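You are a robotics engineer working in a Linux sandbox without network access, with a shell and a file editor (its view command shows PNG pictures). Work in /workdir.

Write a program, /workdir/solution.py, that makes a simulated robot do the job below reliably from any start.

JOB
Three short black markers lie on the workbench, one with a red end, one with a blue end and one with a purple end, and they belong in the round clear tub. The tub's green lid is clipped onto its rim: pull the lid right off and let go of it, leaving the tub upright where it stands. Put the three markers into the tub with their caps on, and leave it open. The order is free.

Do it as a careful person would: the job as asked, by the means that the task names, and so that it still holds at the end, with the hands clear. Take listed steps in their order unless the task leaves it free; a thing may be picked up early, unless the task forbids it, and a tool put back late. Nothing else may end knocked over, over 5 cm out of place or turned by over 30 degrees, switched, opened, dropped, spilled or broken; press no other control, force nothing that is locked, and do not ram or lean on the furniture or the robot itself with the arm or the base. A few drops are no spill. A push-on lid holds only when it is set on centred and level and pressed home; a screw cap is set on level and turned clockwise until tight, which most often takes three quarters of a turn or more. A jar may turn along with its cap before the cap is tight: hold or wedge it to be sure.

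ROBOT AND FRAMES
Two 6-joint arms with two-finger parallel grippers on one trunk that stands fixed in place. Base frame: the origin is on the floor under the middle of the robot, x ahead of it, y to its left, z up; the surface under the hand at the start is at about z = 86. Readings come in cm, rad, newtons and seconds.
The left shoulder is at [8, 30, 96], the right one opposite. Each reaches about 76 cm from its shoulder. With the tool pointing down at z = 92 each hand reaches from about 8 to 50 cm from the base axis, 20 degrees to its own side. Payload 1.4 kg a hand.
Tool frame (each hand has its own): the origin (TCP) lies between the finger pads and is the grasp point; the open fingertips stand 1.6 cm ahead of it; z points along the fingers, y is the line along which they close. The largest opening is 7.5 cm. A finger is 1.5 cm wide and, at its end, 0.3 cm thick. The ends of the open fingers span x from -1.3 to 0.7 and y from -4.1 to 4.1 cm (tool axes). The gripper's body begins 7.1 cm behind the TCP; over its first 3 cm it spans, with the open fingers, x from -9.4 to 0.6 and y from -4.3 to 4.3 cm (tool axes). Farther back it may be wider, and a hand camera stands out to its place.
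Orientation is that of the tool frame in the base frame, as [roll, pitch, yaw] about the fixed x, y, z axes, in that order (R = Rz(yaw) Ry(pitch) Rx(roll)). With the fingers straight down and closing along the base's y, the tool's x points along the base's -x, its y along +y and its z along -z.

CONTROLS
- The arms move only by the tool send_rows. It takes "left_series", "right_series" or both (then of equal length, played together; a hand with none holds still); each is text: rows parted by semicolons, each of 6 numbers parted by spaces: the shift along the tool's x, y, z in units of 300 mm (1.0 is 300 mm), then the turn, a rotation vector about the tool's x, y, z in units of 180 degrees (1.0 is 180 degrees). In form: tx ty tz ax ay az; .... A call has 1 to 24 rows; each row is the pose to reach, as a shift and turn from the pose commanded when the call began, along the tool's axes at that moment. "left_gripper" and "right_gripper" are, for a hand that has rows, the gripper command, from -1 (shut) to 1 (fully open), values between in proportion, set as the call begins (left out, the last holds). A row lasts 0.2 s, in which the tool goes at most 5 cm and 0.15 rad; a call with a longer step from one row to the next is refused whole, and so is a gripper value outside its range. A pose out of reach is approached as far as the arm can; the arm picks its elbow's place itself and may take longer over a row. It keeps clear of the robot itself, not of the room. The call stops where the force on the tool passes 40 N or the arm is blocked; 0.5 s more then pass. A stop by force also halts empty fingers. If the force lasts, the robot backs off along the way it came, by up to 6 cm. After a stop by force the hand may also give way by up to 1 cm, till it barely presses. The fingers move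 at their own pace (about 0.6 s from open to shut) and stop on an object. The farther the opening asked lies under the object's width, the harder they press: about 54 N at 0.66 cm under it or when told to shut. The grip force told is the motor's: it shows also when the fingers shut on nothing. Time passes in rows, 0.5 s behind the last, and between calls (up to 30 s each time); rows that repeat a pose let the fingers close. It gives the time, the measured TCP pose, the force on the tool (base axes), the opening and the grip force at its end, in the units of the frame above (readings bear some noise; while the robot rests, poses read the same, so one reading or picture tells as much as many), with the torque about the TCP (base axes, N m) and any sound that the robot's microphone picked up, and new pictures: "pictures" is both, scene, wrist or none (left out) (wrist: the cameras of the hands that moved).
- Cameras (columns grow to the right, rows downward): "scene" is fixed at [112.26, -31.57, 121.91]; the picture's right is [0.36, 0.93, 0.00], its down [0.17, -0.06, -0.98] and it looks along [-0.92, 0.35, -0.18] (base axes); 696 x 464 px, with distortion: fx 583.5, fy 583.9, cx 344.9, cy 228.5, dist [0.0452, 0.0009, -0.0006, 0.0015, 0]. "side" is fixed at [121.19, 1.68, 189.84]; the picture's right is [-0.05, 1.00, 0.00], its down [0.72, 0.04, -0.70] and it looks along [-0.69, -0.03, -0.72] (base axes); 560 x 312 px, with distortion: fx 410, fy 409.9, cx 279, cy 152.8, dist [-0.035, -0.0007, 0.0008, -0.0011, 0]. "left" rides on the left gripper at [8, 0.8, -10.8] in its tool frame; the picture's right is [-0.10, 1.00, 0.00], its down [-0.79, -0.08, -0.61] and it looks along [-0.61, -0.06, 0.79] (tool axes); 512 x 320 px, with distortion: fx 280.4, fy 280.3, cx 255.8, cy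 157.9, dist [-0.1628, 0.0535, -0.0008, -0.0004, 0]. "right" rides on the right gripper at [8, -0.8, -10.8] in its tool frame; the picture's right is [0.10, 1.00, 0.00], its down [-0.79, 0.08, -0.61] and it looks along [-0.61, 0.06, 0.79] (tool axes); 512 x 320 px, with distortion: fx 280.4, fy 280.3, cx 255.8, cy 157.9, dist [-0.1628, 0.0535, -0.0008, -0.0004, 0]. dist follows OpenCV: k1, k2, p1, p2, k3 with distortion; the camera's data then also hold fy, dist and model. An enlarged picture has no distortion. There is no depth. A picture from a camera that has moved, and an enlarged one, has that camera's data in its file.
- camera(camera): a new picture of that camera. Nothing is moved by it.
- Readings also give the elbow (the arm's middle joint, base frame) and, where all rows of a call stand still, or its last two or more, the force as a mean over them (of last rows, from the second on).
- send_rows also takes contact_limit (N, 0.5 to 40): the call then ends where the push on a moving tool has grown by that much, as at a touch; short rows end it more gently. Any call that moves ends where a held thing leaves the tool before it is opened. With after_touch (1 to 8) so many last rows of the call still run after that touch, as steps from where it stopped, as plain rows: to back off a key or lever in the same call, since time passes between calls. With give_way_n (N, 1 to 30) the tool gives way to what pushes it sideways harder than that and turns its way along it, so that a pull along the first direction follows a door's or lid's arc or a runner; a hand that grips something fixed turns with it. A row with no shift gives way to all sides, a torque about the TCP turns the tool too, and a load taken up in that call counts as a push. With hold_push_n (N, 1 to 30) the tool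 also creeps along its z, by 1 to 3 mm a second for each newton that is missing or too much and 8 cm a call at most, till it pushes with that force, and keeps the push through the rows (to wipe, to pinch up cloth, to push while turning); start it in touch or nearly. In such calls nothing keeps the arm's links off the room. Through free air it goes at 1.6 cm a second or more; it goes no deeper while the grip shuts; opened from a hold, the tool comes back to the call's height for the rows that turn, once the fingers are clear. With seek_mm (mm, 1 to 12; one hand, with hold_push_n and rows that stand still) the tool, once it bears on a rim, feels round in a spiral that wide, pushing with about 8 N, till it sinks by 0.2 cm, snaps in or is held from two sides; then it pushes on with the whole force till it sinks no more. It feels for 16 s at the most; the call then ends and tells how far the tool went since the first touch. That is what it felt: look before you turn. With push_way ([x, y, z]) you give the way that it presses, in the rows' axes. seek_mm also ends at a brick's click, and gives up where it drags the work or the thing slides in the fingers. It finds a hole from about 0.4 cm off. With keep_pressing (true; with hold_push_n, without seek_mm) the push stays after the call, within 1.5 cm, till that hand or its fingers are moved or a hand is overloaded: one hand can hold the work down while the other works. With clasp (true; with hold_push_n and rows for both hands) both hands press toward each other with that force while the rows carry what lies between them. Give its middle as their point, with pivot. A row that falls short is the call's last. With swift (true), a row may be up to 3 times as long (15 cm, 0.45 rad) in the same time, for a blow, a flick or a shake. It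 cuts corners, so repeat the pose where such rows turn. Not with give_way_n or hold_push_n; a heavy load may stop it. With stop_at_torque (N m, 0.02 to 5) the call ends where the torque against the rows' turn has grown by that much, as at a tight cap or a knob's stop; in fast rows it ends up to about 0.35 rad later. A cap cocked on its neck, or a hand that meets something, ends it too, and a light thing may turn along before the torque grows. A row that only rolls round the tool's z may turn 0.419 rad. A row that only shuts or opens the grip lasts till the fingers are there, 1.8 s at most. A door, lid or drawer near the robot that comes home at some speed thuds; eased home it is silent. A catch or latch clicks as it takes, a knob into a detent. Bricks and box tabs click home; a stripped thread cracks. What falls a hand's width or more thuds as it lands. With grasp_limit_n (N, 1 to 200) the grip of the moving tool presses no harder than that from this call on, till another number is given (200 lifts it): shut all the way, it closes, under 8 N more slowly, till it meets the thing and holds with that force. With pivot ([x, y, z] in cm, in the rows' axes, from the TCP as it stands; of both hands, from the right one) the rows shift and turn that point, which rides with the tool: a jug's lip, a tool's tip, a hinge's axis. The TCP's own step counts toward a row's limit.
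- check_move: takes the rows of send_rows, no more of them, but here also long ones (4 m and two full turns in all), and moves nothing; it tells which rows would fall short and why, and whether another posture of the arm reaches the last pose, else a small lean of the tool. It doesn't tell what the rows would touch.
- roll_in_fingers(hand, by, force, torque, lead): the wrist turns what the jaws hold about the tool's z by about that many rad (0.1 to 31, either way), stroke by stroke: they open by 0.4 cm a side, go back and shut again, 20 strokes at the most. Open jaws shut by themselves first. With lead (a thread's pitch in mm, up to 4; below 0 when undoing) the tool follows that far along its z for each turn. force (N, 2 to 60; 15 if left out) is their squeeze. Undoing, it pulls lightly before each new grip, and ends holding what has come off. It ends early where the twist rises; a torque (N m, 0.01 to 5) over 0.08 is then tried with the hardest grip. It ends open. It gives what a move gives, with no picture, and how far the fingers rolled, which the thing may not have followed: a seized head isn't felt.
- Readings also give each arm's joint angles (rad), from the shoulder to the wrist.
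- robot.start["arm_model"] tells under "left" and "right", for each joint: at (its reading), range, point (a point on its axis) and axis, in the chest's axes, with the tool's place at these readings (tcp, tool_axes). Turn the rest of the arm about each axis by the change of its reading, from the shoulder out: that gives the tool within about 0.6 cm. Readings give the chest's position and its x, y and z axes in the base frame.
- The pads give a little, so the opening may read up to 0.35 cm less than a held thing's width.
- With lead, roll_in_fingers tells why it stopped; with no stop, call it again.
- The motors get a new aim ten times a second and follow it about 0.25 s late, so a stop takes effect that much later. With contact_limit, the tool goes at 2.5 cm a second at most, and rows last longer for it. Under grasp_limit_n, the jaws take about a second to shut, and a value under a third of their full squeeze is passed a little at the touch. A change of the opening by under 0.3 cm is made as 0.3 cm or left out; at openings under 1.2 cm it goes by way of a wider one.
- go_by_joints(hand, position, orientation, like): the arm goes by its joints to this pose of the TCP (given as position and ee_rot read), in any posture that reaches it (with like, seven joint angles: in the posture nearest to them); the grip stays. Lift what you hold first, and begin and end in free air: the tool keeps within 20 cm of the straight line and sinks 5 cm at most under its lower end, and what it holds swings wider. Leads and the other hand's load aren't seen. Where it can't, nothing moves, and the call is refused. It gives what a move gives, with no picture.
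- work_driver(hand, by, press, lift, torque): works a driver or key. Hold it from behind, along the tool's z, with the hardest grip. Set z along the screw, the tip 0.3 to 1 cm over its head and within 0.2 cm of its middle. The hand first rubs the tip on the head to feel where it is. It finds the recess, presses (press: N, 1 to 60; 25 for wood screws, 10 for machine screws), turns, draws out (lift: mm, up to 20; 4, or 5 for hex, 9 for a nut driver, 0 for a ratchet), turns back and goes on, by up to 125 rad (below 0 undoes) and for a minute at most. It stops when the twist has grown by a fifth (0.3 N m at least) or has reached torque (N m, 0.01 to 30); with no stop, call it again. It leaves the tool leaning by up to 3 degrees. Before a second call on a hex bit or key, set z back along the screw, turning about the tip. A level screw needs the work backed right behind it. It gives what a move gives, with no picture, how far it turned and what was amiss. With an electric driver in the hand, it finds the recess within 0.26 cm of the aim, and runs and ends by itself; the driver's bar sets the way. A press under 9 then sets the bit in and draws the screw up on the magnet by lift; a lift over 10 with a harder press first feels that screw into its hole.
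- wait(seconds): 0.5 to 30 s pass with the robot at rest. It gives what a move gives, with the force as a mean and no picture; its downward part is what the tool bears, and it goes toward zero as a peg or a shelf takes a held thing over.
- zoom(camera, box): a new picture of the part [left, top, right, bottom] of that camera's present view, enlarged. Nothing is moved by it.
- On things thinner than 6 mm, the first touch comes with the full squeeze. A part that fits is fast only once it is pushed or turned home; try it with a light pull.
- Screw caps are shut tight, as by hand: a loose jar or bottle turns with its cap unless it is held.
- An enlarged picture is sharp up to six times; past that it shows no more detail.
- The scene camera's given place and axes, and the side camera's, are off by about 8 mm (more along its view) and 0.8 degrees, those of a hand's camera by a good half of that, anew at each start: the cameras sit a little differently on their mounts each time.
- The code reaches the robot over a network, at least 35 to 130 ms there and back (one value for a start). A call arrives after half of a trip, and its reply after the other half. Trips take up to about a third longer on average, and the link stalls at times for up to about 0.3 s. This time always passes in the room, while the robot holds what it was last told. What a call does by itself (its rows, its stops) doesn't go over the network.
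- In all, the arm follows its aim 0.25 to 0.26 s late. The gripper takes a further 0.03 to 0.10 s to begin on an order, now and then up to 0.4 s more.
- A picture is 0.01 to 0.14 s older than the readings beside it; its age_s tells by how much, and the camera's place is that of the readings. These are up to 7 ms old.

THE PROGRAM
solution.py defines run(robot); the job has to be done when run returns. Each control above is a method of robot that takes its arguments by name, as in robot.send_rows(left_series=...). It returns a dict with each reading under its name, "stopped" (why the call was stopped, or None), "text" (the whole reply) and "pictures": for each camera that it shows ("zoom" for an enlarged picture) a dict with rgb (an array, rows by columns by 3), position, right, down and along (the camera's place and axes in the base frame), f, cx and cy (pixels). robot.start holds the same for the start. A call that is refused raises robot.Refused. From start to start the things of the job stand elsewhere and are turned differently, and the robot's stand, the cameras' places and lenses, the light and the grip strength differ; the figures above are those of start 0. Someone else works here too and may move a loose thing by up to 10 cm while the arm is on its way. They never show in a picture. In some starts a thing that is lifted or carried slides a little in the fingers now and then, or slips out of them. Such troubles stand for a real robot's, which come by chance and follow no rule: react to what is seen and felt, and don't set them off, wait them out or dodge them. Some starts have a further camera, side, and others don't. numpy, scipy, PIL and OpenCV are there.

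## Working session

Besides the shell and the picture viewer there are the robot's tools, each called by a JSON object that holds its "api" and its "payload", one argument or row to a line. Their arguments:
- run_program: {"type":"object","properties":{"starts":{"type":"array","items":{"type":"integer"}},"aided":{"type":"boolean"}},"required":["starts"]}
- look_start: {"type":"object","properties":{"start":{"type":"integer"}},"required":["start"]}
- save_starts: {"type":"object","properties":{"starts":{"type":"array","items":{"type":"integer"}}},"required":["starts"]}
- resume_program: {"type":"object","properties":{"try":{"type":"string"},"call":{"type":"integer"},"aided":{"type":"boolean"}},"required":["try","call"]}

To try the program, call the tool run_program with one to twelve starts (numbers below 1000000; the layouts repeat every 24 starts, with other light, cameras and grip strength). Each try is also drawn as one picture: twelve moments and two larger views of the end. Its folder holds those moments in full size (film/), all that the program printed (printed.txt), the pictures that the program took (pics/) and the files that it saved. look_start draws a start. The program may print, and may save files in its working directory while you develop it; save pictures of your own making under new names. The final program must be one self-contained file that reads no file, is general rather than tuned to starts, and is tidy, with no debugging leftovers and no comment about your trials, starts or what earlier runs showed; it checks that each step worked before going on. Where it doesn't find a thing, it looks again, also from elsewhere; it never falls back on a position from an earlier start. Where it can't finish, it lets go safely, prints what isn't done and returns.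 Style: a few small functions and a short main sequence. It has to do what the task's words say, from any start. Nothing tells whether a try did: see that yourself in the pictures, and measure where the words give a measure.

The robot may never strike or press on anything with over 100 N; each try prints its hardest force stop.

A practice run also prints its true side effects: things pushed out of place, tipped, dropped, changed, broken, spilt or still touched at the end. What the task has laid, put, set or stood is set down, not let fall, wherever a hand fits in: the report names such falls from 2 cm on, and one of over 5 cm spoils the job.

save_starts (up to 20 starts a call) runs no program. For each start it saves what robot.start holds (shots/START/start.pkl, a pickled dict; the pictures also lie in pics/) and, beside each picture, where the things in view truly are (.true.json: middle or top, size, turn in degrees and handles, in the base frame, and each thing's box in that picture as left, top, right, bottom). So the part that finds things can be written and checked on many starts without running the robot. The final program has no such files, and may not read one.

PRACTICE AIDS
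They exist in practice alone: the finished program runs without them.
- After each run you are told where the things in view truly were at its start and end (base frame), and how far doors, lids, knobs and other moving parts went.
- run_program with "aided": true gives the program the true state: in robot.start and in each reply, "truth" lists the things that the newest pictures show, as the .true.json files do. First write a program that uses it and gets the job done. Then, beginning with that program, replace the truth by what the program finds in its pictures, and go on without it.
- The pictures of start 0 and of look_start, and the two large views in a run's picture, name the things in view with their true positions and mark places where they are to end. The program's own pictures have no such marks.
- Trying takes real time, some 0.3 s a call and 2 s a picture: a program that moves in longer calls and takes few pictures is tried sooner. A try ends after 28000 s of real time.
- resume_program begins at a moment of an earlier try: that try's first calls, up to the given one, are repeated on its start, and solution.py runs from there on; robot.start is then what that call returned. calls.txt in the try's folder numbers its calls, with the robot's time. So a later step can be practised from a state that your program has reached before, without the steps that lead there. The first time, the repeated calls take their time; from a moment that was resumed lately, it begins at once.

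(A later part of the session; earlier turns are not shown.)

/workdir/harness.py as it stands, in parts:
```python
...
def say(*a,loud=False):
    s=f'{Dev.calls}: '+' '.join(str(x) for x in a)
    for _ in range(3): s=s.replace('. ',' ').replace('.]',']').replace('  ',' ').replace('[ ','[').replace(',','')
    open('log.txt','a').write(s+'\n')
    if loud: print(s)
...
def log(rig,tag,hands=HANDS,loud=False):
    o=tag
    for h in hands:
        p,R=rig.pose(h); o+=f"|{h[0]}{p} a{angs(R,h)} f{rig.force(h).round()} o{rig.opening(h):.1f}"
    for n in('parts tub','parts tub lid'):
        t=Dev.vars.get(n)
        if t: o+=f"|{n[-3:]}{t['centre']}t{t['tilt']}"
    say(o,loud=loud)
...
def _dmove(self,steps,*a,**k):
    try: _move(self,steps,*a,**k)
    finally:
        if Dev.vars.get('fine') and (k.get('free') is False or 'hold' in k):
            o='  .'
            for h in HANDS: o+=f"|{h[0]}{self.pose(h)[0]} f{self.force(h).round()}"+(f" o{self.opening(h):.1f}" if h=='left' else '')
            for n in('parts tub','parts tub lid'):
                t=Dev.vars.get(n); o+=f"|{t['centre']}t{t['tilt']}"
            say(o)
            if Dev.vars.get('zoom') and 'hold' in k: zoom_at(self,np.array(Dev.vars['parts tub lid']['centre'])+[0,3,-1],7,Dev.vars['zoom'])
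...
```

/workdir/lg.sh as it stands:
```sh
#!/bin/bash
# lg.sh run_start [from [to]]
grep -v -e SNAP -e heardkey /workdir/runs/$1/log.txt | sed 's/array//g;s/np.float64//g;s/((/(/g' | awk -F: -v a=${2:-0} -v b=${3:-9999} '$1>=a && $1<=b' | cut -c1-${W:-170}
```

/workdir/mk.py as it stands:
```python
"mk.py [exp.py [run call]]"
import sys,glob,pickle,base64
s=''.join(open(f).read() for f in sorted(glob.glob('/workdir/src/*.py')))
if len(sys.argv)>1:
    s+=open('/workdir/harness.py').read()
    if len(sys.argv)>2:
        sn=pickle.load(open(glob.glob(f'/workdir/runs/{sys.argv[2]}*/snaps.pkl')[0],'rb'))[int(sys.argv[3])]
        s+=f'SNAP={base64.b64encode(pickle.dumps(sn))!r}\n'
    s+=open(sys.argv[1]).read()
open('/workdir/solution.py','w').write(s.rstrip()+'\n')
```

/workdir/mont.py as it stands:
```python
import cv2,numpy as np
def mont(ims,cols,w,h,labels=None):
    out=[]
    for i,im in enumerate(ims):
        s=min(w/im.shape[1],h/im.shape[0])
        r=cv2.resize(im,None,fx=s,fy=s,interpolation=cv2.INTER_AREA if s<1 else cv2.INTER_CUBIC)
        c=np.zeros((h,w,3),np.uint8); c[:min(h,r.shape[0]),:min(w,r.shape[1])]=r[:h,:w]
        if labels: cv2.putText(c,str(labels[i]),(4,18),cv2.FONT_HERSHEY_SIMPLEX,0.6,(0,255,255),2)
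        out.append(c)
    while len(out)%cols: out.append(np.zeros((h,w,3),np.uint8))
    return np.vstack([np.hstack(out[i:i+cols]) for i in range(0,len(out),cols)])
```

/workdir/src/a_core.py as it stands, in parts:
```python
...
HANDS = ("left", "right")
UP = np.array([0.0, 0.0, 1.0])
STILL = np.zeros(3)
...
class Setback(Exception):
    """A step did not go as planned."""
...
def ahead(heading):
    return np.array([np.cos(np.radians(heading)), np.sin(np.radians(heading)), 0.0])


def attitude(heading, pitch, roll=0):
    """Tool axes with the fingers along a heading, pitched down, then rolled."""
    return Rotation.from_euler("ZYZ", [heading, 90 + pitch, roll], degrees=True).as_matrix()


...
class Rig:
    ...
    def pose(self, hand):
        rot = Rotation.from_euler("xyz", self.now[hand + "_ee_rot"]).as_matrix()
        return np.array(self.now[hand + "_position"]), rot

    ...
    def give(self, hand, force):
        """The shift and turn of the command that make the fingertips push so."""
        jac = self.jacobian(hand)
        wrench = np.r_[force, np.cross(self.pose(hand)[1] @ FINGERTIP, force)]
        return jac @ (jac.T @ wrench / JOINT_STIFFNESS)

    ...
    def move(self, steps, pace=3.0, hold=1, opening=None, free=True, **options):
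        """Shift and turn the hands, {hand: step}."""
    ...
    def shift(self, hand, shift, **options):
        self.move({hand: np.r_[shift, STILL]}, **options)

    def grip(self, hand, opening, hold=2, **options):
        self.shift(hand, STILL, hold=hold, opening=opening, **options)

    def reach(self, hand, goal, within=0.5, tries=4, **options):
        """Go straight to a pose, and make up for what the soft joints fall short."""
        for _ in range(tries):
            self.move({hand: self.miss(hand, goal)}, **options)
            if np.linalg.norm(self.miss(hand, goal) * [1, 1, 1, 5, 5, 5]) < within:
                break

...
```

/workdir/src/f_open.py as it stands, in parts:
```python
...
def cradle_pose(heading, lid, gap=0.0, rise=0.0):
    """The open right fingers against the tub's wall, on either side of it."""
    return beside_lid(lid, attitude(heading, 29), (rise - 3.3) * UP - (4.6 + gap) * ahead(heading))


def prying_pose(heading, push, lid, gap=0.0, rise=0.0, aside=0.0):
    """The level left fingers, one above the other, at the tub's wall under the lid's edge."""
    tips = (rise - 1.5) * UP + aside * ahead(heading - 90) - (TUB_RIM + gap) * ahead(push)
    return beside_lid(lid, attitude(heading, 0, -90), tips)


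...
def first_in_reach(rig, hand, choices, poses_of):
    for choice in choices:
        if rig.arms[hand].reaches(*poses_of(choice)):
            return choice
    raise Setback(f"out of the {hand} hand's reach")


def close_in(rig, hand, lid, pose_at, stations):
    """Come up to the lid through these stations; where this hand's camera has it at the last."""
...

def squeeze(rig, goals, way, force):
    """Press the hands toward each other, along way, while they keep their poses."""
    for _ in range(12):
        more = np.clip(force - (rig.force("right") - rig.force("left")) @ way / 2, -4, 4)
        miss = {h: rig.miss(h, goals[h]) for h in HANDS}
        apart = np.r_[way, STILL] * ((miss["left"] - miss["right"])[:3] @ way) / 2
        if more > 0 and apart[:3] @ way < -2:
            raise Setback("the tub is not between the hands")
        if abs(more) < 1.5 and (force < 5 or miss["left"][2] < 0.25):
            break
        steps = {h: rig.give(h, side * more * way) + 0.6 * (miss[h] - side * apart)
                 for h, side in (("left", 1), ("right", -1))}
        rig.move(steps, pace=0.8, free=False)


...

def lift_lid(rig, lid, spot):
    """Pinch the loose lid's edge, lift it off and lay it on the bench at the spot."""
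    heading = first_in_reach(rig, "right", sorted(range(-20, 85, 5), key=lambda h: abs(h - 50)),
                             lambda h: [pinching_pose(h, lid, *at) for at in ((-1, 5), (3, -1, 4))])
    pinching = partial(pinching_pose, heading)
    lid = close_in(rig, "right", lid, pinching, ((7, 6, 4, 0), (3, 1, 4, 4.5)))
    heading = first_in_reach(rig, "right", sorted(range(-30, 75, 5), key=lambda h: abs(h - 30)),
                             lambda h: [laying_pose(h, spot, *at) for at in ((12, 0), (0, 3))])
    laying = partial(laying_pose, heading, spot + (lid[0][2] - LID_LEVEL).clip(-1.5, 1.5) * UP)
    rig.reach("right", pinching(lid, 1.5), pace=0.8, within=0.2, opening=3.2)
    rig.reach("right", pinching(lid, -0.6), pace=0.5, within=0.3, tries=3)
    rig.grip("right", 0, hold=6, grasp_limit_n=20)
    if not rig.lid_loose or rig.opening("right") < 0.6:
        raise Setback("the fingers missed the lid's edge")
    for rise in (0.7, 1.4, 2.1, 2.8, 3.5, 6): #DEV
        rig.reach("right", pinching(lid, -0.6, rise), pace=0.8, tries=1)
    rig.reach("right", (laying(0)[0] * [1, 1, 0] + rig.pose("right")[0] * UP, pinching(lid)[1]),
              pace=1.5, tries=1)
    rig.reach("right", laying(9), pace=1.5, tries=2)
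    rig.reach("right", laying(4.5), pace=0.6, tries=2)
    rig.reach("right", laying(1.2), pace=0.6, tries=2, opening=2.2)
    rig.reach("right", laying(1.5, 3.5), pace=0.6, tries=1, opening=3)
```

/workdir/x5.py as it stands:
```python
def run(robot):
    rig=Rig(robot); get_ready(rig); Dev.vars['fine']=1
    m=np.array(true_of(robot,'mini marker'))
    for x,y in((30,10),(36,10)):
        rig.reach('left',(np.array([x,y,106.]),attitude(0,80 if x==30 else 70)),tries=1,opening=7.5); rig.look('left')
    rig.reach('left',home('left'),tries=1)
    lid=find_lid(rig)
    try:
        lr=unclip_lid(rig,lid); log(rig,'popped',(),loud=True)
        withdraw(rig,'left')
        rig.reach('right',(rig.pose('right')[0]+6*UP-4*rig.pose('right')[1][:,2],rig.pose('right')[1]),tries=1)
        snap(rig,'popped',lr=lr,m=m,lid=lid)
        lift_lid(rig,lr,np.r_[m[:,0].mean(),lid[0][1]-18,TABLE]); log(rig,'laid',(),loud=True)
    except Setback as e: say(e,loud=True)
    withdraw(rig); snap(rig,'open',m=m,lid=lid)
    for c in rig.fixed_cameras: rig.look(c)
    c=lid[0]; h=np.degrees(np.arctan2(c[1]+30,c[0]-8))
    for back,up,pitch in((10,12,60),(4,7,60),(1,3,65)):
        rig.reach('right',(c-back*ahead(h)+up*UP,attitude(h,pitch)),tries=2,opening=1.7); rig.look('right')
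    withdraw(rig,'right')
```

```bash
cd /workdir && W=150 ./lg.sh 022_start22 26 82 | sed 's/|tub\[.*lid\[/|lid[/' | cut -c1-132; W=150 ./lg.sh 022_start2 36 66 | grep -v ' m\[.*|l\['| cut -c1-150
```

```text
27: m[-0 -0 -0.1]|l[54.2 -19 96.3] a[-78 -3 -1] f[-2 2 1] o0.0|lid[54.6 -26.7 96.7]t0
29: m[0 -0 0.3]|l[54.1 -20.2 96 ] a[-78 -2 -1] f[-4 3 -2] o0.0|lid[54.6 -27.0 96.7]t0
30: .|l[54 -20.4 96.8] f[-2 5 0] o0.0|r[52.3 -31.7 94.3] f[1 -5 0]|[54.6 -26.8 91.9]t5|[54.5 -27.3 97.1]t5
31: .|l[53.9 -20.6 97.9] f[-4 12 2] o0.0|r[52.4 -31.5 94.2] f[-1 -7 1]|[54.8 -26.4 92.5]t12|[54.5 -27.5 97.6]t12
32: .|l[53.6 -20.8 98.9] f[-9 18 3] o0.0|r[52.2 -31.2 93.8] f[-3 -9 -2]|[54.9 -25.8 93.0]t22|[54.3 -27.7 97.9]t22
33: .|l[53.6 -20.8 99.3] f[0 12 1] o1.3|r[52.2 -31.4 93.8] f[-3 -9 -2]|[54.8 -26.1 92.8]t19|[54.4 -27.7 97.7]t19
34: .|l[53.6 -20.8 99.5] f[2 10 0] o1.8|r[52.3 -31.4 93.8] f[-2 -8 -1]|[54.9 -26.1 92.8]t19|[54.4 -27.7 97.7]t19
35: .|l[53.6 -20.8 99.7] f[5 10 -0] o2.2|r[52.3 -31.4 93.8] f[-4 -9 -2]|[54.9 -26.2 92.7]t18|[54.5 -27.8 97.7]t18
36: .|l[53.6 -20.8 99.9] f[5 8 -1] o2.7|r[52.3 -31.4 93.8] f[-2 -8 -1]|[54.8 -26.2 92.7]t18|[54.5 -27.7 97.7]t18
37: .|l[53.6 -20.7 100 ] f[3 11 -0] o3.2|r[52.3 -31.4 93.8] f[-2 -9 -1]|[54.8 -26.3 92.6]t17|[54.5 -27.8 97.6]t17
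38: .|l[53.6 -20.7 100.1] f[3 10 -1] o3.6|r[52.4 -31.4 93.8] f[-3 -9 -2]|[54.8 -26.4 92.6]t16|[54.6 -27.8 97.6]t16
39: .|l[53.7 -20.7 100 ] f[2 8 0] o3.6|r[52.4 -31.7 93.9] f[6 -11 -1]|[54.8 -26.5 92.5]t15|[54.5 -27.8 97.6]t15
40: .|l[53.8 -20.7 100 ] f[0 5 0] o3.7|r[52.2 -32 93.8] f[-1 -2 -2]|[54.7 -26.6 92.5]t15|[54.4 -27.9 97.6]t15
41: .|l[53.9 -20.6 99.9] f[-0 3 0] o3.7|r[52.1 -32.1 93.9] f[0 -2 -2]|[54.7 -26.6 92.5]t14|[54.4 -27.9 97.6]t14
45: m[0 0.1 -0.2]|r[52.2 -32 94.3] a[63 31 -3] f[-1 1 1] o7.5|lid[54.5 -26.4 96.7]t0
46: m[-0.2 -0.1 -0 ]|l[50.5 -17.9 97.7] a[-78 -3 -1] f[6 -3 -2] o4.5|lid[54.5 -26.4 96.7]t0
47: see ([53.9 -26.7 98.1]) ([-1 2]))
50: m[-0 -0 0.1]|l[54 -18.6 96.2] a[-78 -2 -0] f[0 0 2] o0.0|lid[54.5 -26.4 96.7]t0
52: m[0 -0.1 0.8]|l[53.9 -19.8 95.6] a[-78 -1 0] f[5 -3 -2] o0.0|lid[54.5 -26.6 96.7]t0
53: .|l[53.4 -20.3 96.5] f[-1 4 -2] o0.0|r[52.2 -31.6 94.2] f[-3 -1 -0]|[54.5 -26.7 91.9]t5|[54.5 -27.1 97.1]t5
54: .|l[53.3 -20.5 98 ] f[-8 12 2] o0.0|r[52.5 -31.4 94.1] f[1 -8 1]|[54.8 -26.2 92.7]t14|[54.6 -27.5 97.8]t14
55: .|l[53.3 -20.7 98.1] f[-6 15 2] o0.0|r[52.5 -31.3 94 ] f[0 -10 -0]|[54.9 -26.2 92.7]t16|[54.7 -27.6 97.8]t16
56: .|l[53.4 -20.9 98.1] f[-6 19 2] o0.0|r[52.6 -31.1 93.9] f[4 -17 -1]|[55.1 -26.2 92.7]t16|[54.8 -27.7 97.7]t16
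57: .|l[53.5 -20.8 98.5] f[0 13 1] o1.3|r[52.7 -31.2 93.9] f[4 -15 -1]|[55.1 -26.4 92.5]t14|[55.0 -27.6 97.6]t14
58: .|l[53.6 -20.8 98.6] f[1 14 -0] o1.8|r[52.8 -31.2 93.9] f[4 -16 -1]|[55.2 -26.5 92.4]t13|[55.1 -27.6 97.5]t13
59: .|l[53.7 -20.8 98.7] f[2 13 -1] o2.2|r[52.8 -31.2 93.9] f[3 -15 -2]|[55.3 -26.5 92.4]t12|[55.2 -27.6 97.5]t12
60: .|l[53.8 -20.7 98.9] f[5 11 1] o2.7|r[52.8 -31.2 93.9] f[4 -16 0]|[55.3 -26.6 92.3]t11|[55.2 -27.6 97.4]t11
61: .|l[53.8 -20.7 99 ] f[10 9 -1] o3.2|r[52.9 -31.2 94 ] f[3 -15 -1]|[55.3 -26.6 92.2]t10|[55.2 -27.6 97.4]t10
62: .|l[53.9 -20.7 98.8] f[8 10 -2] o3.6|r[52.9 -31.1 94 ] f[4 -15 -1]|[55.4 -26.8 92.1]t8|[55.3 -27.5 97.2]t8
63: .|l[53.7 -20.7 98.6] f[2 9 -1] o3.7|r[52.5 -31.5 94 ] f[3 -12 -0]|[55.0 -27.1 91.9]t6|[55.0 -27.6 97.1]t6
64: .|l[54 -20.7 98.5] f[-1 8 -0] o3.7|r[52.2 -31.8 94 ] f[2 -6 -0]|[54.9 -27.1 91.9]t6|[54.9 -27.6 97.1]t6
65: .|l[54.4 -20.5 98.7] f[5 0 -2] o3.7|r[52 -32.1 94 ] f[4 -5 -0]|[54.9 -27.1 92.0]t7|[55.0 -27.7 97.2]t7
68: m[-0.1 0.1 -0.2]|r[52.4 -32.1 94.2] a[62 30 -3] f[-2 2 -2] o7.5|lid[54.4 -26.1 96.7]t0
69: m[0.1 -0.1 -0 ]|l[50.1 -17.5 97.7] a[-78 -2 -1] f[7 -4 -2] o4.5|lid[54.4 -26.1 96.7]t0
70: see ([53.8 -26.4 98.1]) ([-2 2]))
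72: m[-0 0.1 0.2]|l[54 -18.4 96.2] a[-78 -3 -1] f[-4 -0 2] o0.0|lid[54.4 -26.1 96.7]t0
73: m[-0.2 -0.1 -0.1]|l[54.1 -19.5 96.5] a[-78 -3 -1] f[-7 5 2] o0.0|lid[54.4 -26.4 96.7]t0
74: .|l[53.4 -20.1 96.8] f[-12 12 4] o0.0|r[52.2 -31.5 94.6] f[-3 -1 -2]|[54.6 -26.8 91.5]t1|[54.6 -26.9 96.7]t1
75: .|l[53.5 -20.3 97.2] f[-4 9 3] o0.0|r[52.4 -31.3 94.6] f[0 -6 -1]|[54.8 -26.7 91.7]t3|[54.8 -27.0 96.9]t3
76: .|l[53.5 -20.5 97.6] f[-4 11 2] o0.0|r[52.6 -31.2 94.6] f[6 -15 1]|[55.0 -26.6 91.9]t6|[55.0 -27.1 97.1]t6
77: .|l[53.6 -20.7 97.8] f[-9 20 2] o0.0|r[52.7 -31 94.5] f[1 -14 1]|[55.2 -26.6 92.0]t6|[55.1 -27.2 97.1]t6
78: .|l[53.6 -20.8 97.8] f[-7 23 2] o0.0|r[52.8 -30.8 94.4] f[-3 -17 0]|[55.3 -26.5 92.0]t7|[55.2 -27.2 97.2]t7
79: .|l[53.6 -20.9 98 ] f[-6 25 3] o0.0|r[52.9 -30.6 94.4] f[-1 -23 0]|[55.4 -26.5 92.1]t8|[55.4 -27.2 97.2]t8
80: STOP stopped in row 2 (left hand): the force on the tool passed its limit a
80: heard: pop
80: .|l[53.8 -20.6 98.5] f[-10 7 2] o1.0|r[53.6 -31.9 94.1] f[-1 0 -1]|[56.1 -27.3 91.5]t0|[56.0 -27.3 97.1]t5
80: stopped in row 2 (left hand): the force on the tool passed its limit at 40 N (the readings are from after the stop)
81: m[0.2 0.4 -0.1]|l[52.8 -17.1 97.8] a[-79 -11 -3] f[6 -4 -1] o1.0|lid[54.9 -24.1 96.9]t1
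82: m[-0.2 0.1 1.3]|l[53.2 -16.8 102.7] a[-79 -9 -1] f[0 1 -2] o1.0|lid[55.2 -23.9 101.6]t3
38: .|l[48.4 -19 95.3] f[-4 7 1] o0.0|r[43.1 -30.5 94.8] f[1 -4 1]|[45.6 -25.2 91.9]t5|[45.3 -25.6 97.1]t5
39: .|l[48.3 -19.2 95.7] f[-4 11 1] o0.0|r[43.1 -30.3 94.8] f[-2 -9 -1]|[45.6 -25.0 92.1]t7|[45.3 -25.6 97.2]t7
40: .|l[48.3 -19.3 95.7] f[0 14 2] o0.0|r[43.1 -30.2 94.8] f[-1 -14 1]|[45.7 -25.0 92.1]t8|[45.4 -25.7 97.3]t8
41: heard: pop
41: .|l[48.3 -19.4 95.9] f[4 10 1] o1.3|r[43.1 -30.2 94.8] f[-2 -12 0]|[45.6 -25.3 91.9]t5|[45.4 -25.7 97.3]t7
42: .|l[48.3 -19.3 96.1] f[8 9 -2] o2.3|r[43.1 -30.3 94.8] f[-2 -12 1]|[45.6 -25.4 91.7]t3|[45.3 -25.7 97.6]t11
43: .|l[48.3 -19.2 96.1] f[6 6 -1] o2.3|r[43.1 -30.4 94.8] f[-3 -7 0]|[45.5 -25.4 91.7]t3|[45.2 -25.7 97.6]t11
44: .|l[48.3 -19.1 96 ] f[2 3 -0] o2.3|r[43 -30.5 94.7] f[-2 -2 0]|[45.4 -25.4 91.7]t3|[45.1 -25.6 97.6]t10
45: popped|tub[44.7 -24.6 91.5]t0|lid[44.5 -24.7 97.3]t7
49: m[0.3 -0.1 -0.7]|r[40.8 -33.3 103.3] a[65 27 -0] f[0 -0 0] o7.5|tub[44.7 -24.6 91.5]t0|lid[44.7 -24.5 96.8]t0
51: m[0 -0.1 -0 ]|r[33.5 -33.1 103.8] a[50 15 0] f[-1 4 -1] o0.0|tub[44.7 -24.6 91.5]t0|lid[44.7 -24.5 96.8]t0
52: see ([45.4 -24.9 97.8]) ([-1 -1]))
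53: m[-0.3 0.1 -0.4]|r[36.3 -30.1 99.4] a[50 13 -2] f[1 -4 0] o4.5|tub[44.7 -24.6 91.5]t0|lid[44.7 -24.5 96.8]t0
54: see ([45 -24.5 97.4]) ([1 -0]))
56: m[0.1 -0.1 -0 ]|r[39.6 -30.9 98.2] a[50 16 1] f[1 -2 -3] o3.2|tub[44.7 -24.6 91.5]t0|lid[44.7 -24.5 96.8]t0
57: m[0 0.1 -0.2]|r[41 -29.5 98.3] a[50 16 1] f[0 -2 0] o3.2|tub[45.3 -23.9 91.5]t0|lid[45.3 -23.9 96.8]t0
58: .|l[33 30.2 104.8] f[3 -1 2] o2.3|r[41 -29.4 98.2] f[2 -1 1]|[45.6 -23.7 91.5]t0|[45.6 -23.7 96.9]t1
59: m[-0.1 0.1 -0 ]|r[41.1 -29.5 98.8] a[50 16 1] f[-0 0 -3] o1.1|tub[45.7 -23.7 91.5]t0|lid[45.7 -23.7 97.1]t4
60: m[-0 0 -0.1]|r[41.1 -29.4 99.6] a[50 16 1] f[-2 2 -3] o1.0|tub[45.7 -23.7 91.5]t0|lid[45.8 -23.7 97.5]t9
61: m[-0 0.1 -0.1]|r[41.1 -29.5 100.3] a[50 15 1] f[0 1 -1] o1.0|tub[45.7 -23.7 91.5]t0|lid[45.8 -23.7 97.9]t13
62: m[0.2 -0.1 0.3]|r[40.9 -29.3 100.6] a[50 16 2] f[-0 0 -2] o1.0|tub[45.6 -23.7 91.5]t0|lid[45.5 -23.6 98.1]t14
63: m[0.1 0.1 0.1]|r[41.1 -29.5 101.5] a[51 16 2] f[2 -2 -2] o1.0|tub[45.6 -23.7 91.5]t0|lid[45.7 -23.7 99.0]t13
64: m[-0.1 -0 0.1]|r[41.3 -29.4 104 ] a[50 16 2] f[0 -1 -2] o1.0|tub[45.6 -23.7 91.5]t0|lid[45.9 -23.7 101.4]t13
65: m[-0.6 -6.1 -0.2]|r[39.1 -41.3 104.1] a[51 16 1] f[-2 8 -1] o1.0|tub[45.6 -23.7 91.5]t0|lid[43.0 -34.9 101.8]t13
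66: m[-0 -0.2 0.1]|r[38.6 -47.2 96.4] a[30 30 1] f[3 -7 -1] o1.0|tub[45.6 -23.7 91.5]t0|lid[43.9 -43.1 92.3]t28
```

```bash
cd /workdir && python - <<'E'
p='src/f_open.py'; s=open(p).read()
a=s.index('def squeeze'); b=s.index('def lift_lid')
s=s[:a]+'''def squeeze(rig, goals, heading, force):
    """Press the hands toward each other while they keep their poses."""
    way = ahead(heading)
    for _ in range(12):
        more = np.clip(force - (rig.force("right") - rig.force("left")) @ way / 2, -4, 3)
        miss = {h: rig.miss(h, goals[h]) for h in HANDS}
        apart = np.r_[way, STILL] * ((miss["left"] - miss["right"])[:3] @ way) / 2
        if more > 0 and apart[:3] @ way < -2:
            raise Setback("the tub is not between the hands")
        if abs(more) < 1.5 and (force < 8 or abs(miss["left"][2]) < 0.3):
            break
        if miss["left"][2] < -0.5:
            more = min(more, 0)
        steps = {h: rig.give(h, side * more * (way - 0.25 * UP)) + 0.7 * (miss[h] - side * apart)
                 for h, side in (("left", 1), ("right", -1))}
        rig.move(steps, pace=0.8, free=False)


def spread_fingers(rig):
    """Open the left fingers with the lower one standing still, till well after the lid pops."""
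    for opening, rise in ((1.3, 0.5), (1.8, 0.2), (2.4, 0.2), (3.0, 0.2)):
        rig.shift("left", rise * UP, opening=opening, hold=2, free=False)
        if rig.lid_loose:
            rig.shift("left", 0.3 * UP, opening=opening + 0.8, hold=2, free=False)
            return


def unclip_lid(rig, lid):
    """Clamp the tub between the hands and open the left fingers under the lid's edge. Hand and tub
    lean so that the lower finger bears on the wall and holds it down as the upper one lifts."""
    right = first_in_reach(rig, "right", range(85, 20, -3), lambda h: [
        cradle_pose(h, lid, *at) for at in ((-1, 0), (5, 6))])
    left = first_in_reach(rig, "left", range(-105, -40, 3), lambda h: [
        prying_pose(h, h - 10, 0, lid, *at) for at in ((-1, 6), (4, 0, 4))])
    push = left - np.clip((left - right + 180) / 2, 0, 15)
    cradle = partial(cradle_pose, right)
    from_right = close_in(rig, "right", lid, cradle, ((7, 9, 7.5), (3, 6.5, 7.5)))
    rig.reach("right", cradle(from_right, 2))
    stations = (8, 7.5, 4, 0), (3, 1.5, 4, 4.5)
    for force, lean in ((13, 3), (18, 5), (20, 1.5)):
        rig.reach("right", cradle(from_right), pace=0.8, within=0.25)
        lid = close_in(rig, "left", lid, partial(prying_pose, left, push, 0), stations)
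        if np.linalg.norm((lid[0] - from_right[0])[:2]) > 5:
            raise Setback("the tub has been moved")
        prying, stations = partial(prying_pose, left, push, lean, lid), stations[-1:]
        rig.reach("left", prying(1.2), pace=0.8, within=0.2, opening=0)
        rig.reach("left", prying(), pace=0.5, within=0.25, tries=2)
        try:
            squeeze(rig, {"left": prying(), "right": cradle(from_right)}, push, 6)
            squeeze(rig, {"left": prying(0, 0.65), "right": cradle(from_right)}, push, force)
            spread_fingers(rig)
        finally:
            squeeze(rig, {"left": rig.pose("left"), "right": cradle(from_right)}, push, 2)
        rig.move({"left": rig.miss("left", prying(3.5, 0.8)),
                  "right": rig.miss("right", cradle(from_right, 1))}, pace=0.8)
        if rig.lid_loose:
            return from_right
    raise Setback("the lid stayed clipped on")


'''+s[b:]
s=s.replace("def prying_pose(heading, push, lid,","def prying_pose(heading, push, lean, lid,").replace("attitude(heading, 0, -90), tips","attitude(heading, -lean, -90), tips")
open(p,'w').write(s)
s=open('harness.py').read().replace('''o+=f"|{t['centre']}t{t['tilt']}"\n            say(o)''','''o+=f"|{t['centre'] if n=='parts tub' else ''}t{t['tilt']}"\n            say(o)''')
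open('harness.py','w').write(s)
E
python mk.py x5.py
cat > cl.sh <<'E'
#!/bin/bash
# compact clamp log
for r in "$@"; do echo $r; python - "$r" <<'P'
import sys,re
o=''
for l in open(f'/workdir/runs/{sys.argv[1]}/log.txt'):
    m=re.match(r'(\d+): \.\|l\[(.*?)\] f\[(.*?)\] o(\S+?)\|r\[(.*?)\] f\[(.*?)\]\|.*?t(\d+)\|t(\d+)',l)
    if m:
        fl=[float(x) for x in m[3].split()];fr=[float(x) for x in m[6].split()]
        o+=f" {m[2].split()[2]}/P{(fl[1]-fr[1])/2:.0f}/t{m[7]}"+(f"/o{m[4]}" if float(m[4])>0 else '')
    elif 'heard:' in l or 'STOP' in l: o+=' '+l.split(':',1)[1].strip()[:40]
print(o)
P
done
E
chmod +x cl.sh
```

```text
(no output)
```

{"api": "run_program", "payload": {
  "starts": [22,5,8,13],
  "aided": true
}}

```text
start 22: the program ran to its end; ended at 127 s after 86 calls; force stops 0; side effects: none; picture: runs/023_start22/film.png
truly, at the start (base frame, cm): parts tub middle [54.6, -26.7, 91.5], turned -48.0 degrees; mini marker middle [47.3, 0.0, 86.9], turned -90.0 degrees; mini marker middle [53.3, 6.0, 86.9], turned -90.0 degrees; mini marker middle [47.3, 13.0, 86.9], turned -90.0 degrees; marker cap middle [44.3, 13.0, 86.9], turned -90.0 degrees; parts tub lid middle [54.6, -26.7, 96.7], turned -48.0 degrees; marker cap middle [50.3, 6.0, 86.9], turned -90.0 degrees; marker cap middle [44.3, 0.0, 86.9], turned -90.0 degrees; model kit runner middle [71.0, 21.0, 86.3], turned -84.0 degrees; model gear middle [72.5, 24.2, 86.3], turned -84.0 degrees; model wheel middle [69.7, 18.3, 86.3], turned -84.0 degrees; bent steel tab middle [72.2, 37.0, 88.7], turned to 40.0 degrees (shut -20.0, open 70.0); thick printed peg middle [65.5, -29.5, 87.5], turned -90.0 degrees; printed roller middle [72.8, 41.4, 89.5], turned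 -90.0 degrees; printed peg middle [67.0, -24.5, 87.5], turned -90.0 degrees; printed hook middle [68.1, -36.6, 86.4], turned -140.0 degrees
truly, at the end (base frame, cm): parts tub middle [52.7, -24.9, 91.5], turned -47.0 degrees; mini marker middle [47.3, 0.0, 86.9], turned -90.0 degrees; mini marker middle [53.3, 6.0, 86.9], turned -90.0 degrees; mini marker middle [47.3, 13.0, 86.9], turned -90.0 degrees; parts tub lid middle [49.0, -43.6, 86.5], turned -65.0 degrees; marker cap middle [44.3, 13.0, 86.9], turned -90.0 degrees; marker cap middle [50.3, 6.0, 86.9], turned -90.0 degrees; thick printed peg middle [65.5, -29.5, 87.5], turned -90.0 degrees; marker cap middle [44.3, 0.0, 86.9], turned -90.0 degrees; printed peg middle [67.0, -24.5, 87.5], turned -90.0 degrees; printed hook middle [68.1, -36.6, 86.4], turned -140.0 degrees; bent steel tab middle [72.2, 37.0, 88.7], turned to 40.0 degrees (shut -20.0, open 70.0); model kit runner middle [71.0, 21.0, 86.3], turned -84.0 degrees; model wheel middle [69.7, 18.3, 86.3], turned -84.0 degrees; model gear middle [72.5, 24.2, 86.3], turned -84.0 degrees; printed roller middle [72.8, 41.4, 89.5], turned -90.0 degrees
truly, parts that move: bent steel tab turns from -20 (shut) to 70 (open) degrees: 40 at the start, 40 to 40 on the way, 40 at the end; slotted bracket slides from -5 (shut) to 5 (open) mm: 0 at the start, 0 to 0 on the way, 0 at the end; bench scale tare button slides from 0 (shut) to 2 (open) mm: -0 at the start, -0 to -0 on the way, -0 at the end
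47: popped|tub[52.4 -25.7 91.5]t0|lid[52.4 -25.8 96.8]t0
72: laid|tub[52.7 -24.9 91.5]t0|lid[49.0 -43.6 86.5]t0

start 5: the program ran to its end; ended at 137 s after 95 calls; force stops 0; side effects: none; picture: runs/023_start5/film.png
truly, at the start (base frame, cm): parts tub middle [56.7, -11.8, 91.5], turned -57.0 degrees; mini marker middle [52.3, 0.0, 86.9], turned -90.0 degrees; mini marker middle [58.3, 6.0, 86.9], turned -90.0 degrees; mini marker middle [52.3, 13.0, 86.9], turned -90.0 degrees; marker cap middle [49.3, 13.0, 86.9], turned -90.0 degrees; parts tub lid middle [56.7, -11.8, 96.7], turned -57.0 degrees; marker cap middle [55.3, 6.0, 86.9], turned -90.0 degrees; thick printed peg middle [70.5, -29.5, 87.5], turned -90.0 degrees; marker cap middle [49.3, 0.0, 86.9], turned -90.0 degrees; printed peg middle [72.0, -24.5, 87.5], turned -90.0 degrees; printed hook middle [73.1, -36.6, 86.4], turned -140.0 degrees; model kit runner middle [76.0, 21.0, 86.3], turned -84.0 degrees; model wheel middle [74.7, 18.3, 86.3], turned -84.0 degrees; model gear middle [77.5, 24.2, 86.3], turned -84.0 degrees; index card middle [73.0, -11.5, 86.1], turned -94.0 degrees; printed hook middle [80.1, -27.9, 86.4], turned -65.0 degrees
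truly, at the end (base frame, cm): parts tub middle [56.4, -11.4, 91.5], turned -57.0 degrees; mini marker middle [52.3, 0.0, 86.9], turned -90.0 degrees; mini marker middle [58.3, 6.0, 86.9], turned -90.0 degrees; mini marker middle [52.3, 13.0, 86.9], turned -90.0 degrees; parts tub lid middle [53.9, -30.1, 86.5], turned -76.0 degrees; marker cap middle [49.3, 13.0, 86.9], turned -90.0 degrees; marker cap middle [55.3, 6.0, 86.9], turned -90.0 degrees; marker cap middle [49.3, 0.0, 86.9], turned -90.0 degrees; thick printed peg middle [70.5, -29.5, 87.5], turned -90.0 degrees; printed peg middle [72.0, -24.5, 87.5], turned -90.0 degrees; printed hook middle [73.1, -36.6, 86.4], turned -140.0 degrees
truly, parts that move: bench scale tare button slides from 0 (shut) to 2 (open) mm: -0 at the start, -0 to -0 on the way, -0 at the end
57: popped|tub[56.4 -12.0 91.5]t0|lid[56.4 -12.0 96.8]t0
81: laid|tub[56.4 -11.4 91.5]t0|lid[53.9 -30.1 86.5]t0

start 8: the program ran to its end; ended at 138 s after 91 calls; force stops 0; side effects: none; picture: runs/023_start8/film.png
truly, at the start (base frame, cm): parts tub middle [52.9, -16.5, 91.5], turned 172.0 degrees; mini marker middle [47.3, 0.0, 86.9], turned -90.0 degrees; mini marker middle [53.3, 6.0, 86.9], turned -90.0 degrees; mini marker middle [47.3, 13.0, 86.9], turned -90.0 degrees; marker cap middle [44.3, 13.0, 86.9], turned -90.0 degrees; parts tub lid middle [52.9, -16.5, 96.7], turned 172.0 degrees; thick printed peg middle [65.5, -29.5, 87.5], turned -90.0 degrees; marker cap middle [50.3, 6.0, 86.9], turned -90.0 degrees; printed hook middle [68.1, -36.6, 86.4], turned -140.0 degrees; marker cap middle [44.3, 0.0, 86.9], turned -90.0 degrees; model kit runner middle [71.0, 21.0, 86.3], turned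 -84.0 degrees; model gear middle [72.5, 24.2, 86.3], turned -84.0 degrees; model wheel middle [69.7, 18.3, 86.3], turned -84.0 degrees; index card middle [68.0, -11.5, 86.1], turned -94.0 degrees; printed roller middle [72.8, 41.4, 89.5], turned -90.0 degrees; printed hook middle [75.1, -27.9, 86.4], turned -65.0 degrees
truly, at the end (base frame, cm): parts tub middle [53.7, -15.9, 91.5], turned -163.0 degrees; mini marker middle [47.3, 0.0, 86.9], turned -90.0 degrees; mini marker middle [53.3, 6.0, 86.9], turned -90.0 degrees; mini marker middle [47.3, 13.0, 86.9], turned -90.0 degrees; parts tub lid middle [49.6, -32.9, 86.5], turned 141.0 degrees; marker cap middle [44.3, 13.0, 86.9], turned -90.0 degrees; marker cap middle [50.3, 6.0, 86.9], turned -90.0 degrees; marker cap middle [44.3, 0.0, 86.9], turned -90.0 degrees; thick printed peg middle [65.5, -29.5, 87.5], turned -90.0 degrees; printed peg middle [67.0, -24.5, 87.5], turned -90.0 degrees; printed hook middle [68.1, -36.6, 86.4], turned -140.0 degrees; model kit runner middle [71.0, 21.0, 86.3], turned -84.0 degrees; model wheel middle [69.7, 18.3, 86.3], turned -84.0 degrees; model gear middle [72.5, 24.2, 86.3], turned -84.0 degrees; printed roller middle [72.8, 41.4, 89.5], turned -90.0 degrees; index card middle [68.0, -11.5, 86.1], turned -94.0 degrees
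truly, parts that move: bent steel tab turns from -20 (shut) to 70 (open) degrees: 40 at the start, 40 to 40 on the way, 40 at the end
50: popped|tub[53.4 -16.4 91.5]t0|lid[53.5 -16.6 97.1]t4
74: laid|tub[53.7 -15.9 91.5]t0|lid[49.6 -32.9 86.5]t0

start 13: the program ran to its end; ended at 118 s after 81 calls; force stops 0; side effects: tub was pushed out of place; picture: runs/023_start13/film.png
truly, at the start (base frame, cm): parts tub middle [47.4, -21.8, 91.5], turned 62.0 degrees; mini marker middle [52.3, -5.0, 86.9], turned -90.0 degrees; mini marker middle [58.3, 1.0, 86.9], turned -90.0 degrees; mini marker middle [52.3, 8.0, 86.9], turned -90.0 degrees; parts tub lid middle [47.4, -21.8, 96.7], turned 62.0 degrees; marker cap middle [49.3, 8.0, 86.9], turned -90.0 degrees; marker cap middle [49.3, -5.0, 86.9], turned -90.0 degrees; marker cap middle [55.3, 1.0, 86.9], turned -90.0 degrees; model gear middle [77.5, 19.2, 86.3], turned -84.0 degrees; printed roller middle [77.8, 36.4, 89.5], turned -90.0 degrees; model kit runner middle [76.0, 16.0, 86.3], turned -84.0 degrees; model wheel middle [74.7, 13.3, 86.3], turned -84.0 degrees; thick printed peg middle [70.5, -34.5, 87.5], turned -90.0 degrees; slotted bracket middle [78.2, 44.5, 88.2], slid to 0.0 (shut -0.5, open 0.5); printed peg middle [72.0, -29.5, 87.5], turned -90.0 degrees; printed hook middle [73.1, -41.6, 86.4], turned -140.0 degrees
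truly, at the end (base frame, cm): parts tub middle [50.2, -43.3, 91.5], turned 42.0 degrees; mini marker middle [52.3, -5.0, 86.9], turned -90.0 degrees; mini marker middle [58.3, 1.0, 86.9], turned -90.0 degrees; mini marker middle [52.3, 8.0, 86.9], turned -90.0 degrees; marker cap middle [49.3, 8.0, 86.9], turned -90.0 degrees; marker cap middle [49.3, -5.0, 86.9], turned -90.0 degrees; parts tub lid middle [66.5, -39.0, 87.0], turned -158.0 degrees; marker cap middle [55.3, 1.0, 86.9], turned -90.0 degrees; thick printed peg middle [71.4, -34.1, 87.5], turned -95.0 degrees; printed peg middle [72.0, -29.5, 87.5], turned -90.0 degrees
truly, parts that move: slotted bracket slides from -5 (shut) to 5 (open) mm: 0 at the start, 0 to 0 on the way, 0 at the end
44: popped|tub[46.0 -21.3 91.5]t0|lid[46.0 -21.3 96.8]t0
66: stopped in row 5 (right hand): the held thing left the tool
```

```bash
cd /workdir && ./cl.sh 023_start22 023_start5 023_start8 023_start13; W=170 ./lg.sh 023_start13 48 68; python - <<'E'
import cv2,glob
from mont import mont
fs=sorted(glob.glob('/workdir/runs/023_start13/film/*'))[7:12]
fs2=sorted(glob.glob('/workdir/runs/023_start13/pics/*right.png'))[-5:-3]
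cv2.imwrite('/workdir/v/a.png',mont([cv2.imread(f) for f in fs+fs2],4,400,270,[f[-12:] for f in fs+fs2]))
E
```

```text
023_start22
 96/P2/t1 96/P5/t1 96/P10/t1 96.1/P10/t0 96.1/P14/t0 96.1/P11/t0 96.1/P15/t0 96.1/P16/t0 96.2/P10/t0 96.2/P14/t0 96.5/P15/t2 96.6/P8/t2 96.9/P14/t4 heard: pop 96.9/P14/t1/o1.3 97.3/P13/t1/o2.1 97.4/P8/t2/o2.1 98.6/P3/t9/o2.1 105.2/P0/t0/o2.1
023_start5
 94.7/P2/t0 94.7/P6/t0 94.7/P8/t0 94.7/P11/t0 94.8/P12/t0 94.8/P13/t0 94.9/P14/t0 94.9/P12/t1 94.9/P12/t1 95/P13/t1 95/P12/t1 95.5/P13/t4 heard: pop 95.9/P12/t2/o1.3 96/P13/t1/o2.1 96.4/P9/t3/o2.1 96.5/P6/t4/o2.1 97.7/P-1/t5/o2.1 97.8/P0/t5/o2.1 97.3/P2/t2/o2.1 104.6/P0/t0/o2.1
023_start8
 95.2/P4/t0 95.2/P4/t1 95.2/P7/t1 95.2/P10/t2 95.2/P12/t2 95.2/P15/t2 95.3/P10/t2 95.3/P13/t1 95.4/P12/t1 95.5/P12/t0 95.5/P14/t1 96.7/P10/t10 96.9/P12/t12 96.9/P11/t12 96.9/P12/t12 heard: pop 97.2/P10/t10/o1.3 97.3/P10/t8/o2.0 97.3/P6/t8/o2.1 97.5/P1/t8/o2.1 105/P-0/t0/o2.1
023_start13
 95.5/P4/t0 95.5/P6/t0 95.5/P8/t0 95.6/P11/t0 95.6/P12/t0 95.6/P11/t0 95.7/P15/t0 95.7/P11/t0 95.8/P11/t1 96/P17/t2 96.2/P13/t3 heard: pop 96.6/P12/t4/o1.3 96.6/P11/t1/o2.1 97/P6/t4/o2.1 98/P2/t12/o2.1 104.6/P0/t0/o2.1 STOP stopped in row 5 (right hand): the 
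48: m[0 -0.1 -0.2]|r[43.3 -29.6 102 ] a[68 29 0] f[-1 1 -2] o7.5|tub[46.0 -21.3 91.5]t0|lid[46.0 -21.3 96.8]t0
50: m[0 -0.1 -0.1]|r[36.5 -29.8 102.4] a[54 17 -2] f[2 -2 -1] o0.0|tub[46.0 -21.3 91.5]t0|lid[46.0 -21.3 96.8]t0
51: see ([46.6 -20.8 94.9]) ([1 4]))
52: m[0 -0.1 -0.2]|r[37.7 -26.5 97.2] a[55 17 -1] f[3 -6 -0] o4.5|tub[46.0 -21.3 91.5]t0|lid[46.0 -21.3 96.8]t0
53: see ([47 -20.6 95.1]) ([0 4]))
55: m[-0.1 -0 -0 ]|r[42.3 -27.5 96.2] a[54 17 -2] f[-2 1 2] o3.2|tub[46.0 -21.3 91.5]t0|lid[46.0 -21.3 96.8]t0
56: m[0 0 0]|r[43.4 -25.8 96 ] a[55 18 -2] f[-0 -2 2] o3.2|tub[46.1 -21.2 91.5]t0|lid[46.1 -21.2 96.8]t0
57: .|l[32.8 30.1 104.6] f[3 -1 1] o2.1|r[43.5 -25.8 95.9] f[-1 -2 1]|[46.3 -20.9 91.5]t0|t1
58: m[0.1 -0.1 0 ]|r[43.3 -25.6 96.8] a[54 18 -1] f[-0 0 -3] o1.1|tub[45.9 -21.1 91.9]t5|lid[46.2 -20.8 97.2]t4
59: m[-0.1 0 0.1]|r[43.5 -25.7 97.4] a[55 17 -1] f[1 -0 -3] o1.0|tub[45.9 -21.4 92.2]t9|lid[46.3 -20.8 97.5]t8
60: m[0 -0 0]|r[43.4 -25.6 98.1] a[54 17 -2] f[0 1 -4] o1.0|tub[45.7 -21.4 92.9]t9|lid[46.2 -20.7 98.3]t8
61: m[-0.1 0 -0 ]|r[43.5 -25.6 98.9] a[54 17 -2] f[1 0 -3] o1.0|tub[45.9 -21.4 93.6]t9|lid[46.3 -20.7 99.0]t8
62: m[-0 0 0]|r[43.5 -25.6 99.5] a[55 18 -1] f[-0 -1 -3] o1.0|tub[45.7 -21.3 94.2]t10|lid[46.3 -20.7 99.6]t8
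63: m[-0.1 0.1 0 ]|r[43.5 -25.4 102 ] a[54 18 -1] f[-1 1 -3] o1.0|tub[45.8 -21.2 96.7]t10|lid[46.3 -20.6 102.1]t8
64: m[0.3 -1.5 0 ]|r[48.2 -43.1 102 ] a[54 18 -2] f[-0 1 -1] o1.0|tub[51.4 -39.4 96.3]t10|lid[51.9 -38.6 101.7]t8
66: STOP stopped in row 5 (right hand): the held thing left the tool; the comma
66: stopped in row 5 (right hand): the held thing left the tool
67: m[-0.1 0.3 0.6]|r[47.5 -46.1 98.8] a[29 28 -2] f[0 0 -1] o0.0|tub[50.2 -43.3 91.5]t0|lid[58.9 -40.5 93.5]t72
68: m[-0.1 -0 0.1]|r[47.5 -45.8 103.9] a[30 27 -3] f[-1 2 -3] o0.0|tub[50.2 -43.3 91.5]t0|lid[66.5 -39.0 87.0]t175
```

View /workdir/v/a.png

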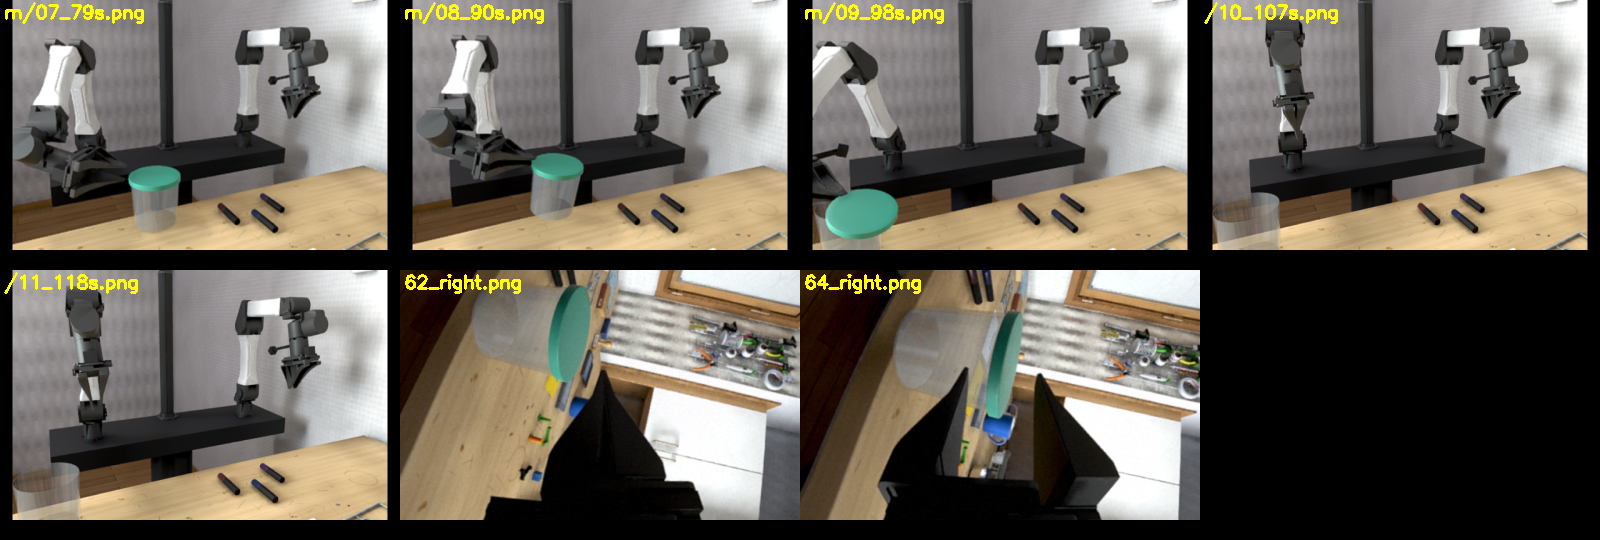

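```bash
cd /workdir && python - <<'E'
p='src/f_open.py'; s=open(p).read()
s=s.replace('''    """Press the hands toward each other while they keep their poses."""
    way = ahead(heading)
''','''    """Press the hands toward each other while they keep their poses; the steps it took."""
    way, taken = ahead(heading), []
''')
s=s.replace("0.25 * UP","0.15 * UP").replace('''        rig.move(steps, pace=0.8, free=False)
''','''        rig.move(steps, pace=0.8, free=False)
        taken.append(steps)
    return taken
''')
s=s.replace('''        try:
            squeeze(rig, {"left": prying(), "right": cradle(from_right)}, push, 6)
            squeeze(rig, {"left": prying(0, 0.65), "right": cradle(from_right)}, push, force)
            spread_fingers(rig)
        finally:
            squeeze(rig, {"left": rig.pose("left"), "right": cradle(from_right)}, push, 2)
''','''        taken = squeeze(rig, {"left": prying(), "right": cradle(from_right)}, push, 6)
        taken += squeeze(rig, {"left": prying(0, 0.65), "right": cradle(from_right)}, push, force)
        spread_fingers(rig)
        rig.move({h: -sum((steps[h] for steps in taken), np.r_[0.6 * UP * (h == "left"), STILL])
                  for h in HANDS}, pace=0.8, free=False)
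''')
s=s.replace("prying(3.5, 0.8)","prying(3.5, 0.3)")
a=s.index('    rig.reach("right", pinching(lid, -0.6), pace=0.5'); b=s.index('    rig.reach("right", (laying(0)')
s=s[:a]+'''    rig.reach("right", pinching(lid, -1.0), pace=0.5, within=0.3, tries=3)
    rig.reach("right", pinching(lid, -1.4, 2.4), pace=0.5, within=0.3, tries=2)
    rig.grip("right", 0, hold=6, grasp_limit_n=20)
    if not rig.lid_loose or rig.opening("right") < 0.6:
        raise Setback("the fingers missed the lid's edge")
    rig.reach("right", pinching(lid, -1.4, 6), pace=0.8, tries=2)
'''+s[b:]
open(p,'w').write(s)
E
python mk.py x5.py
```

```text
(no output)
```

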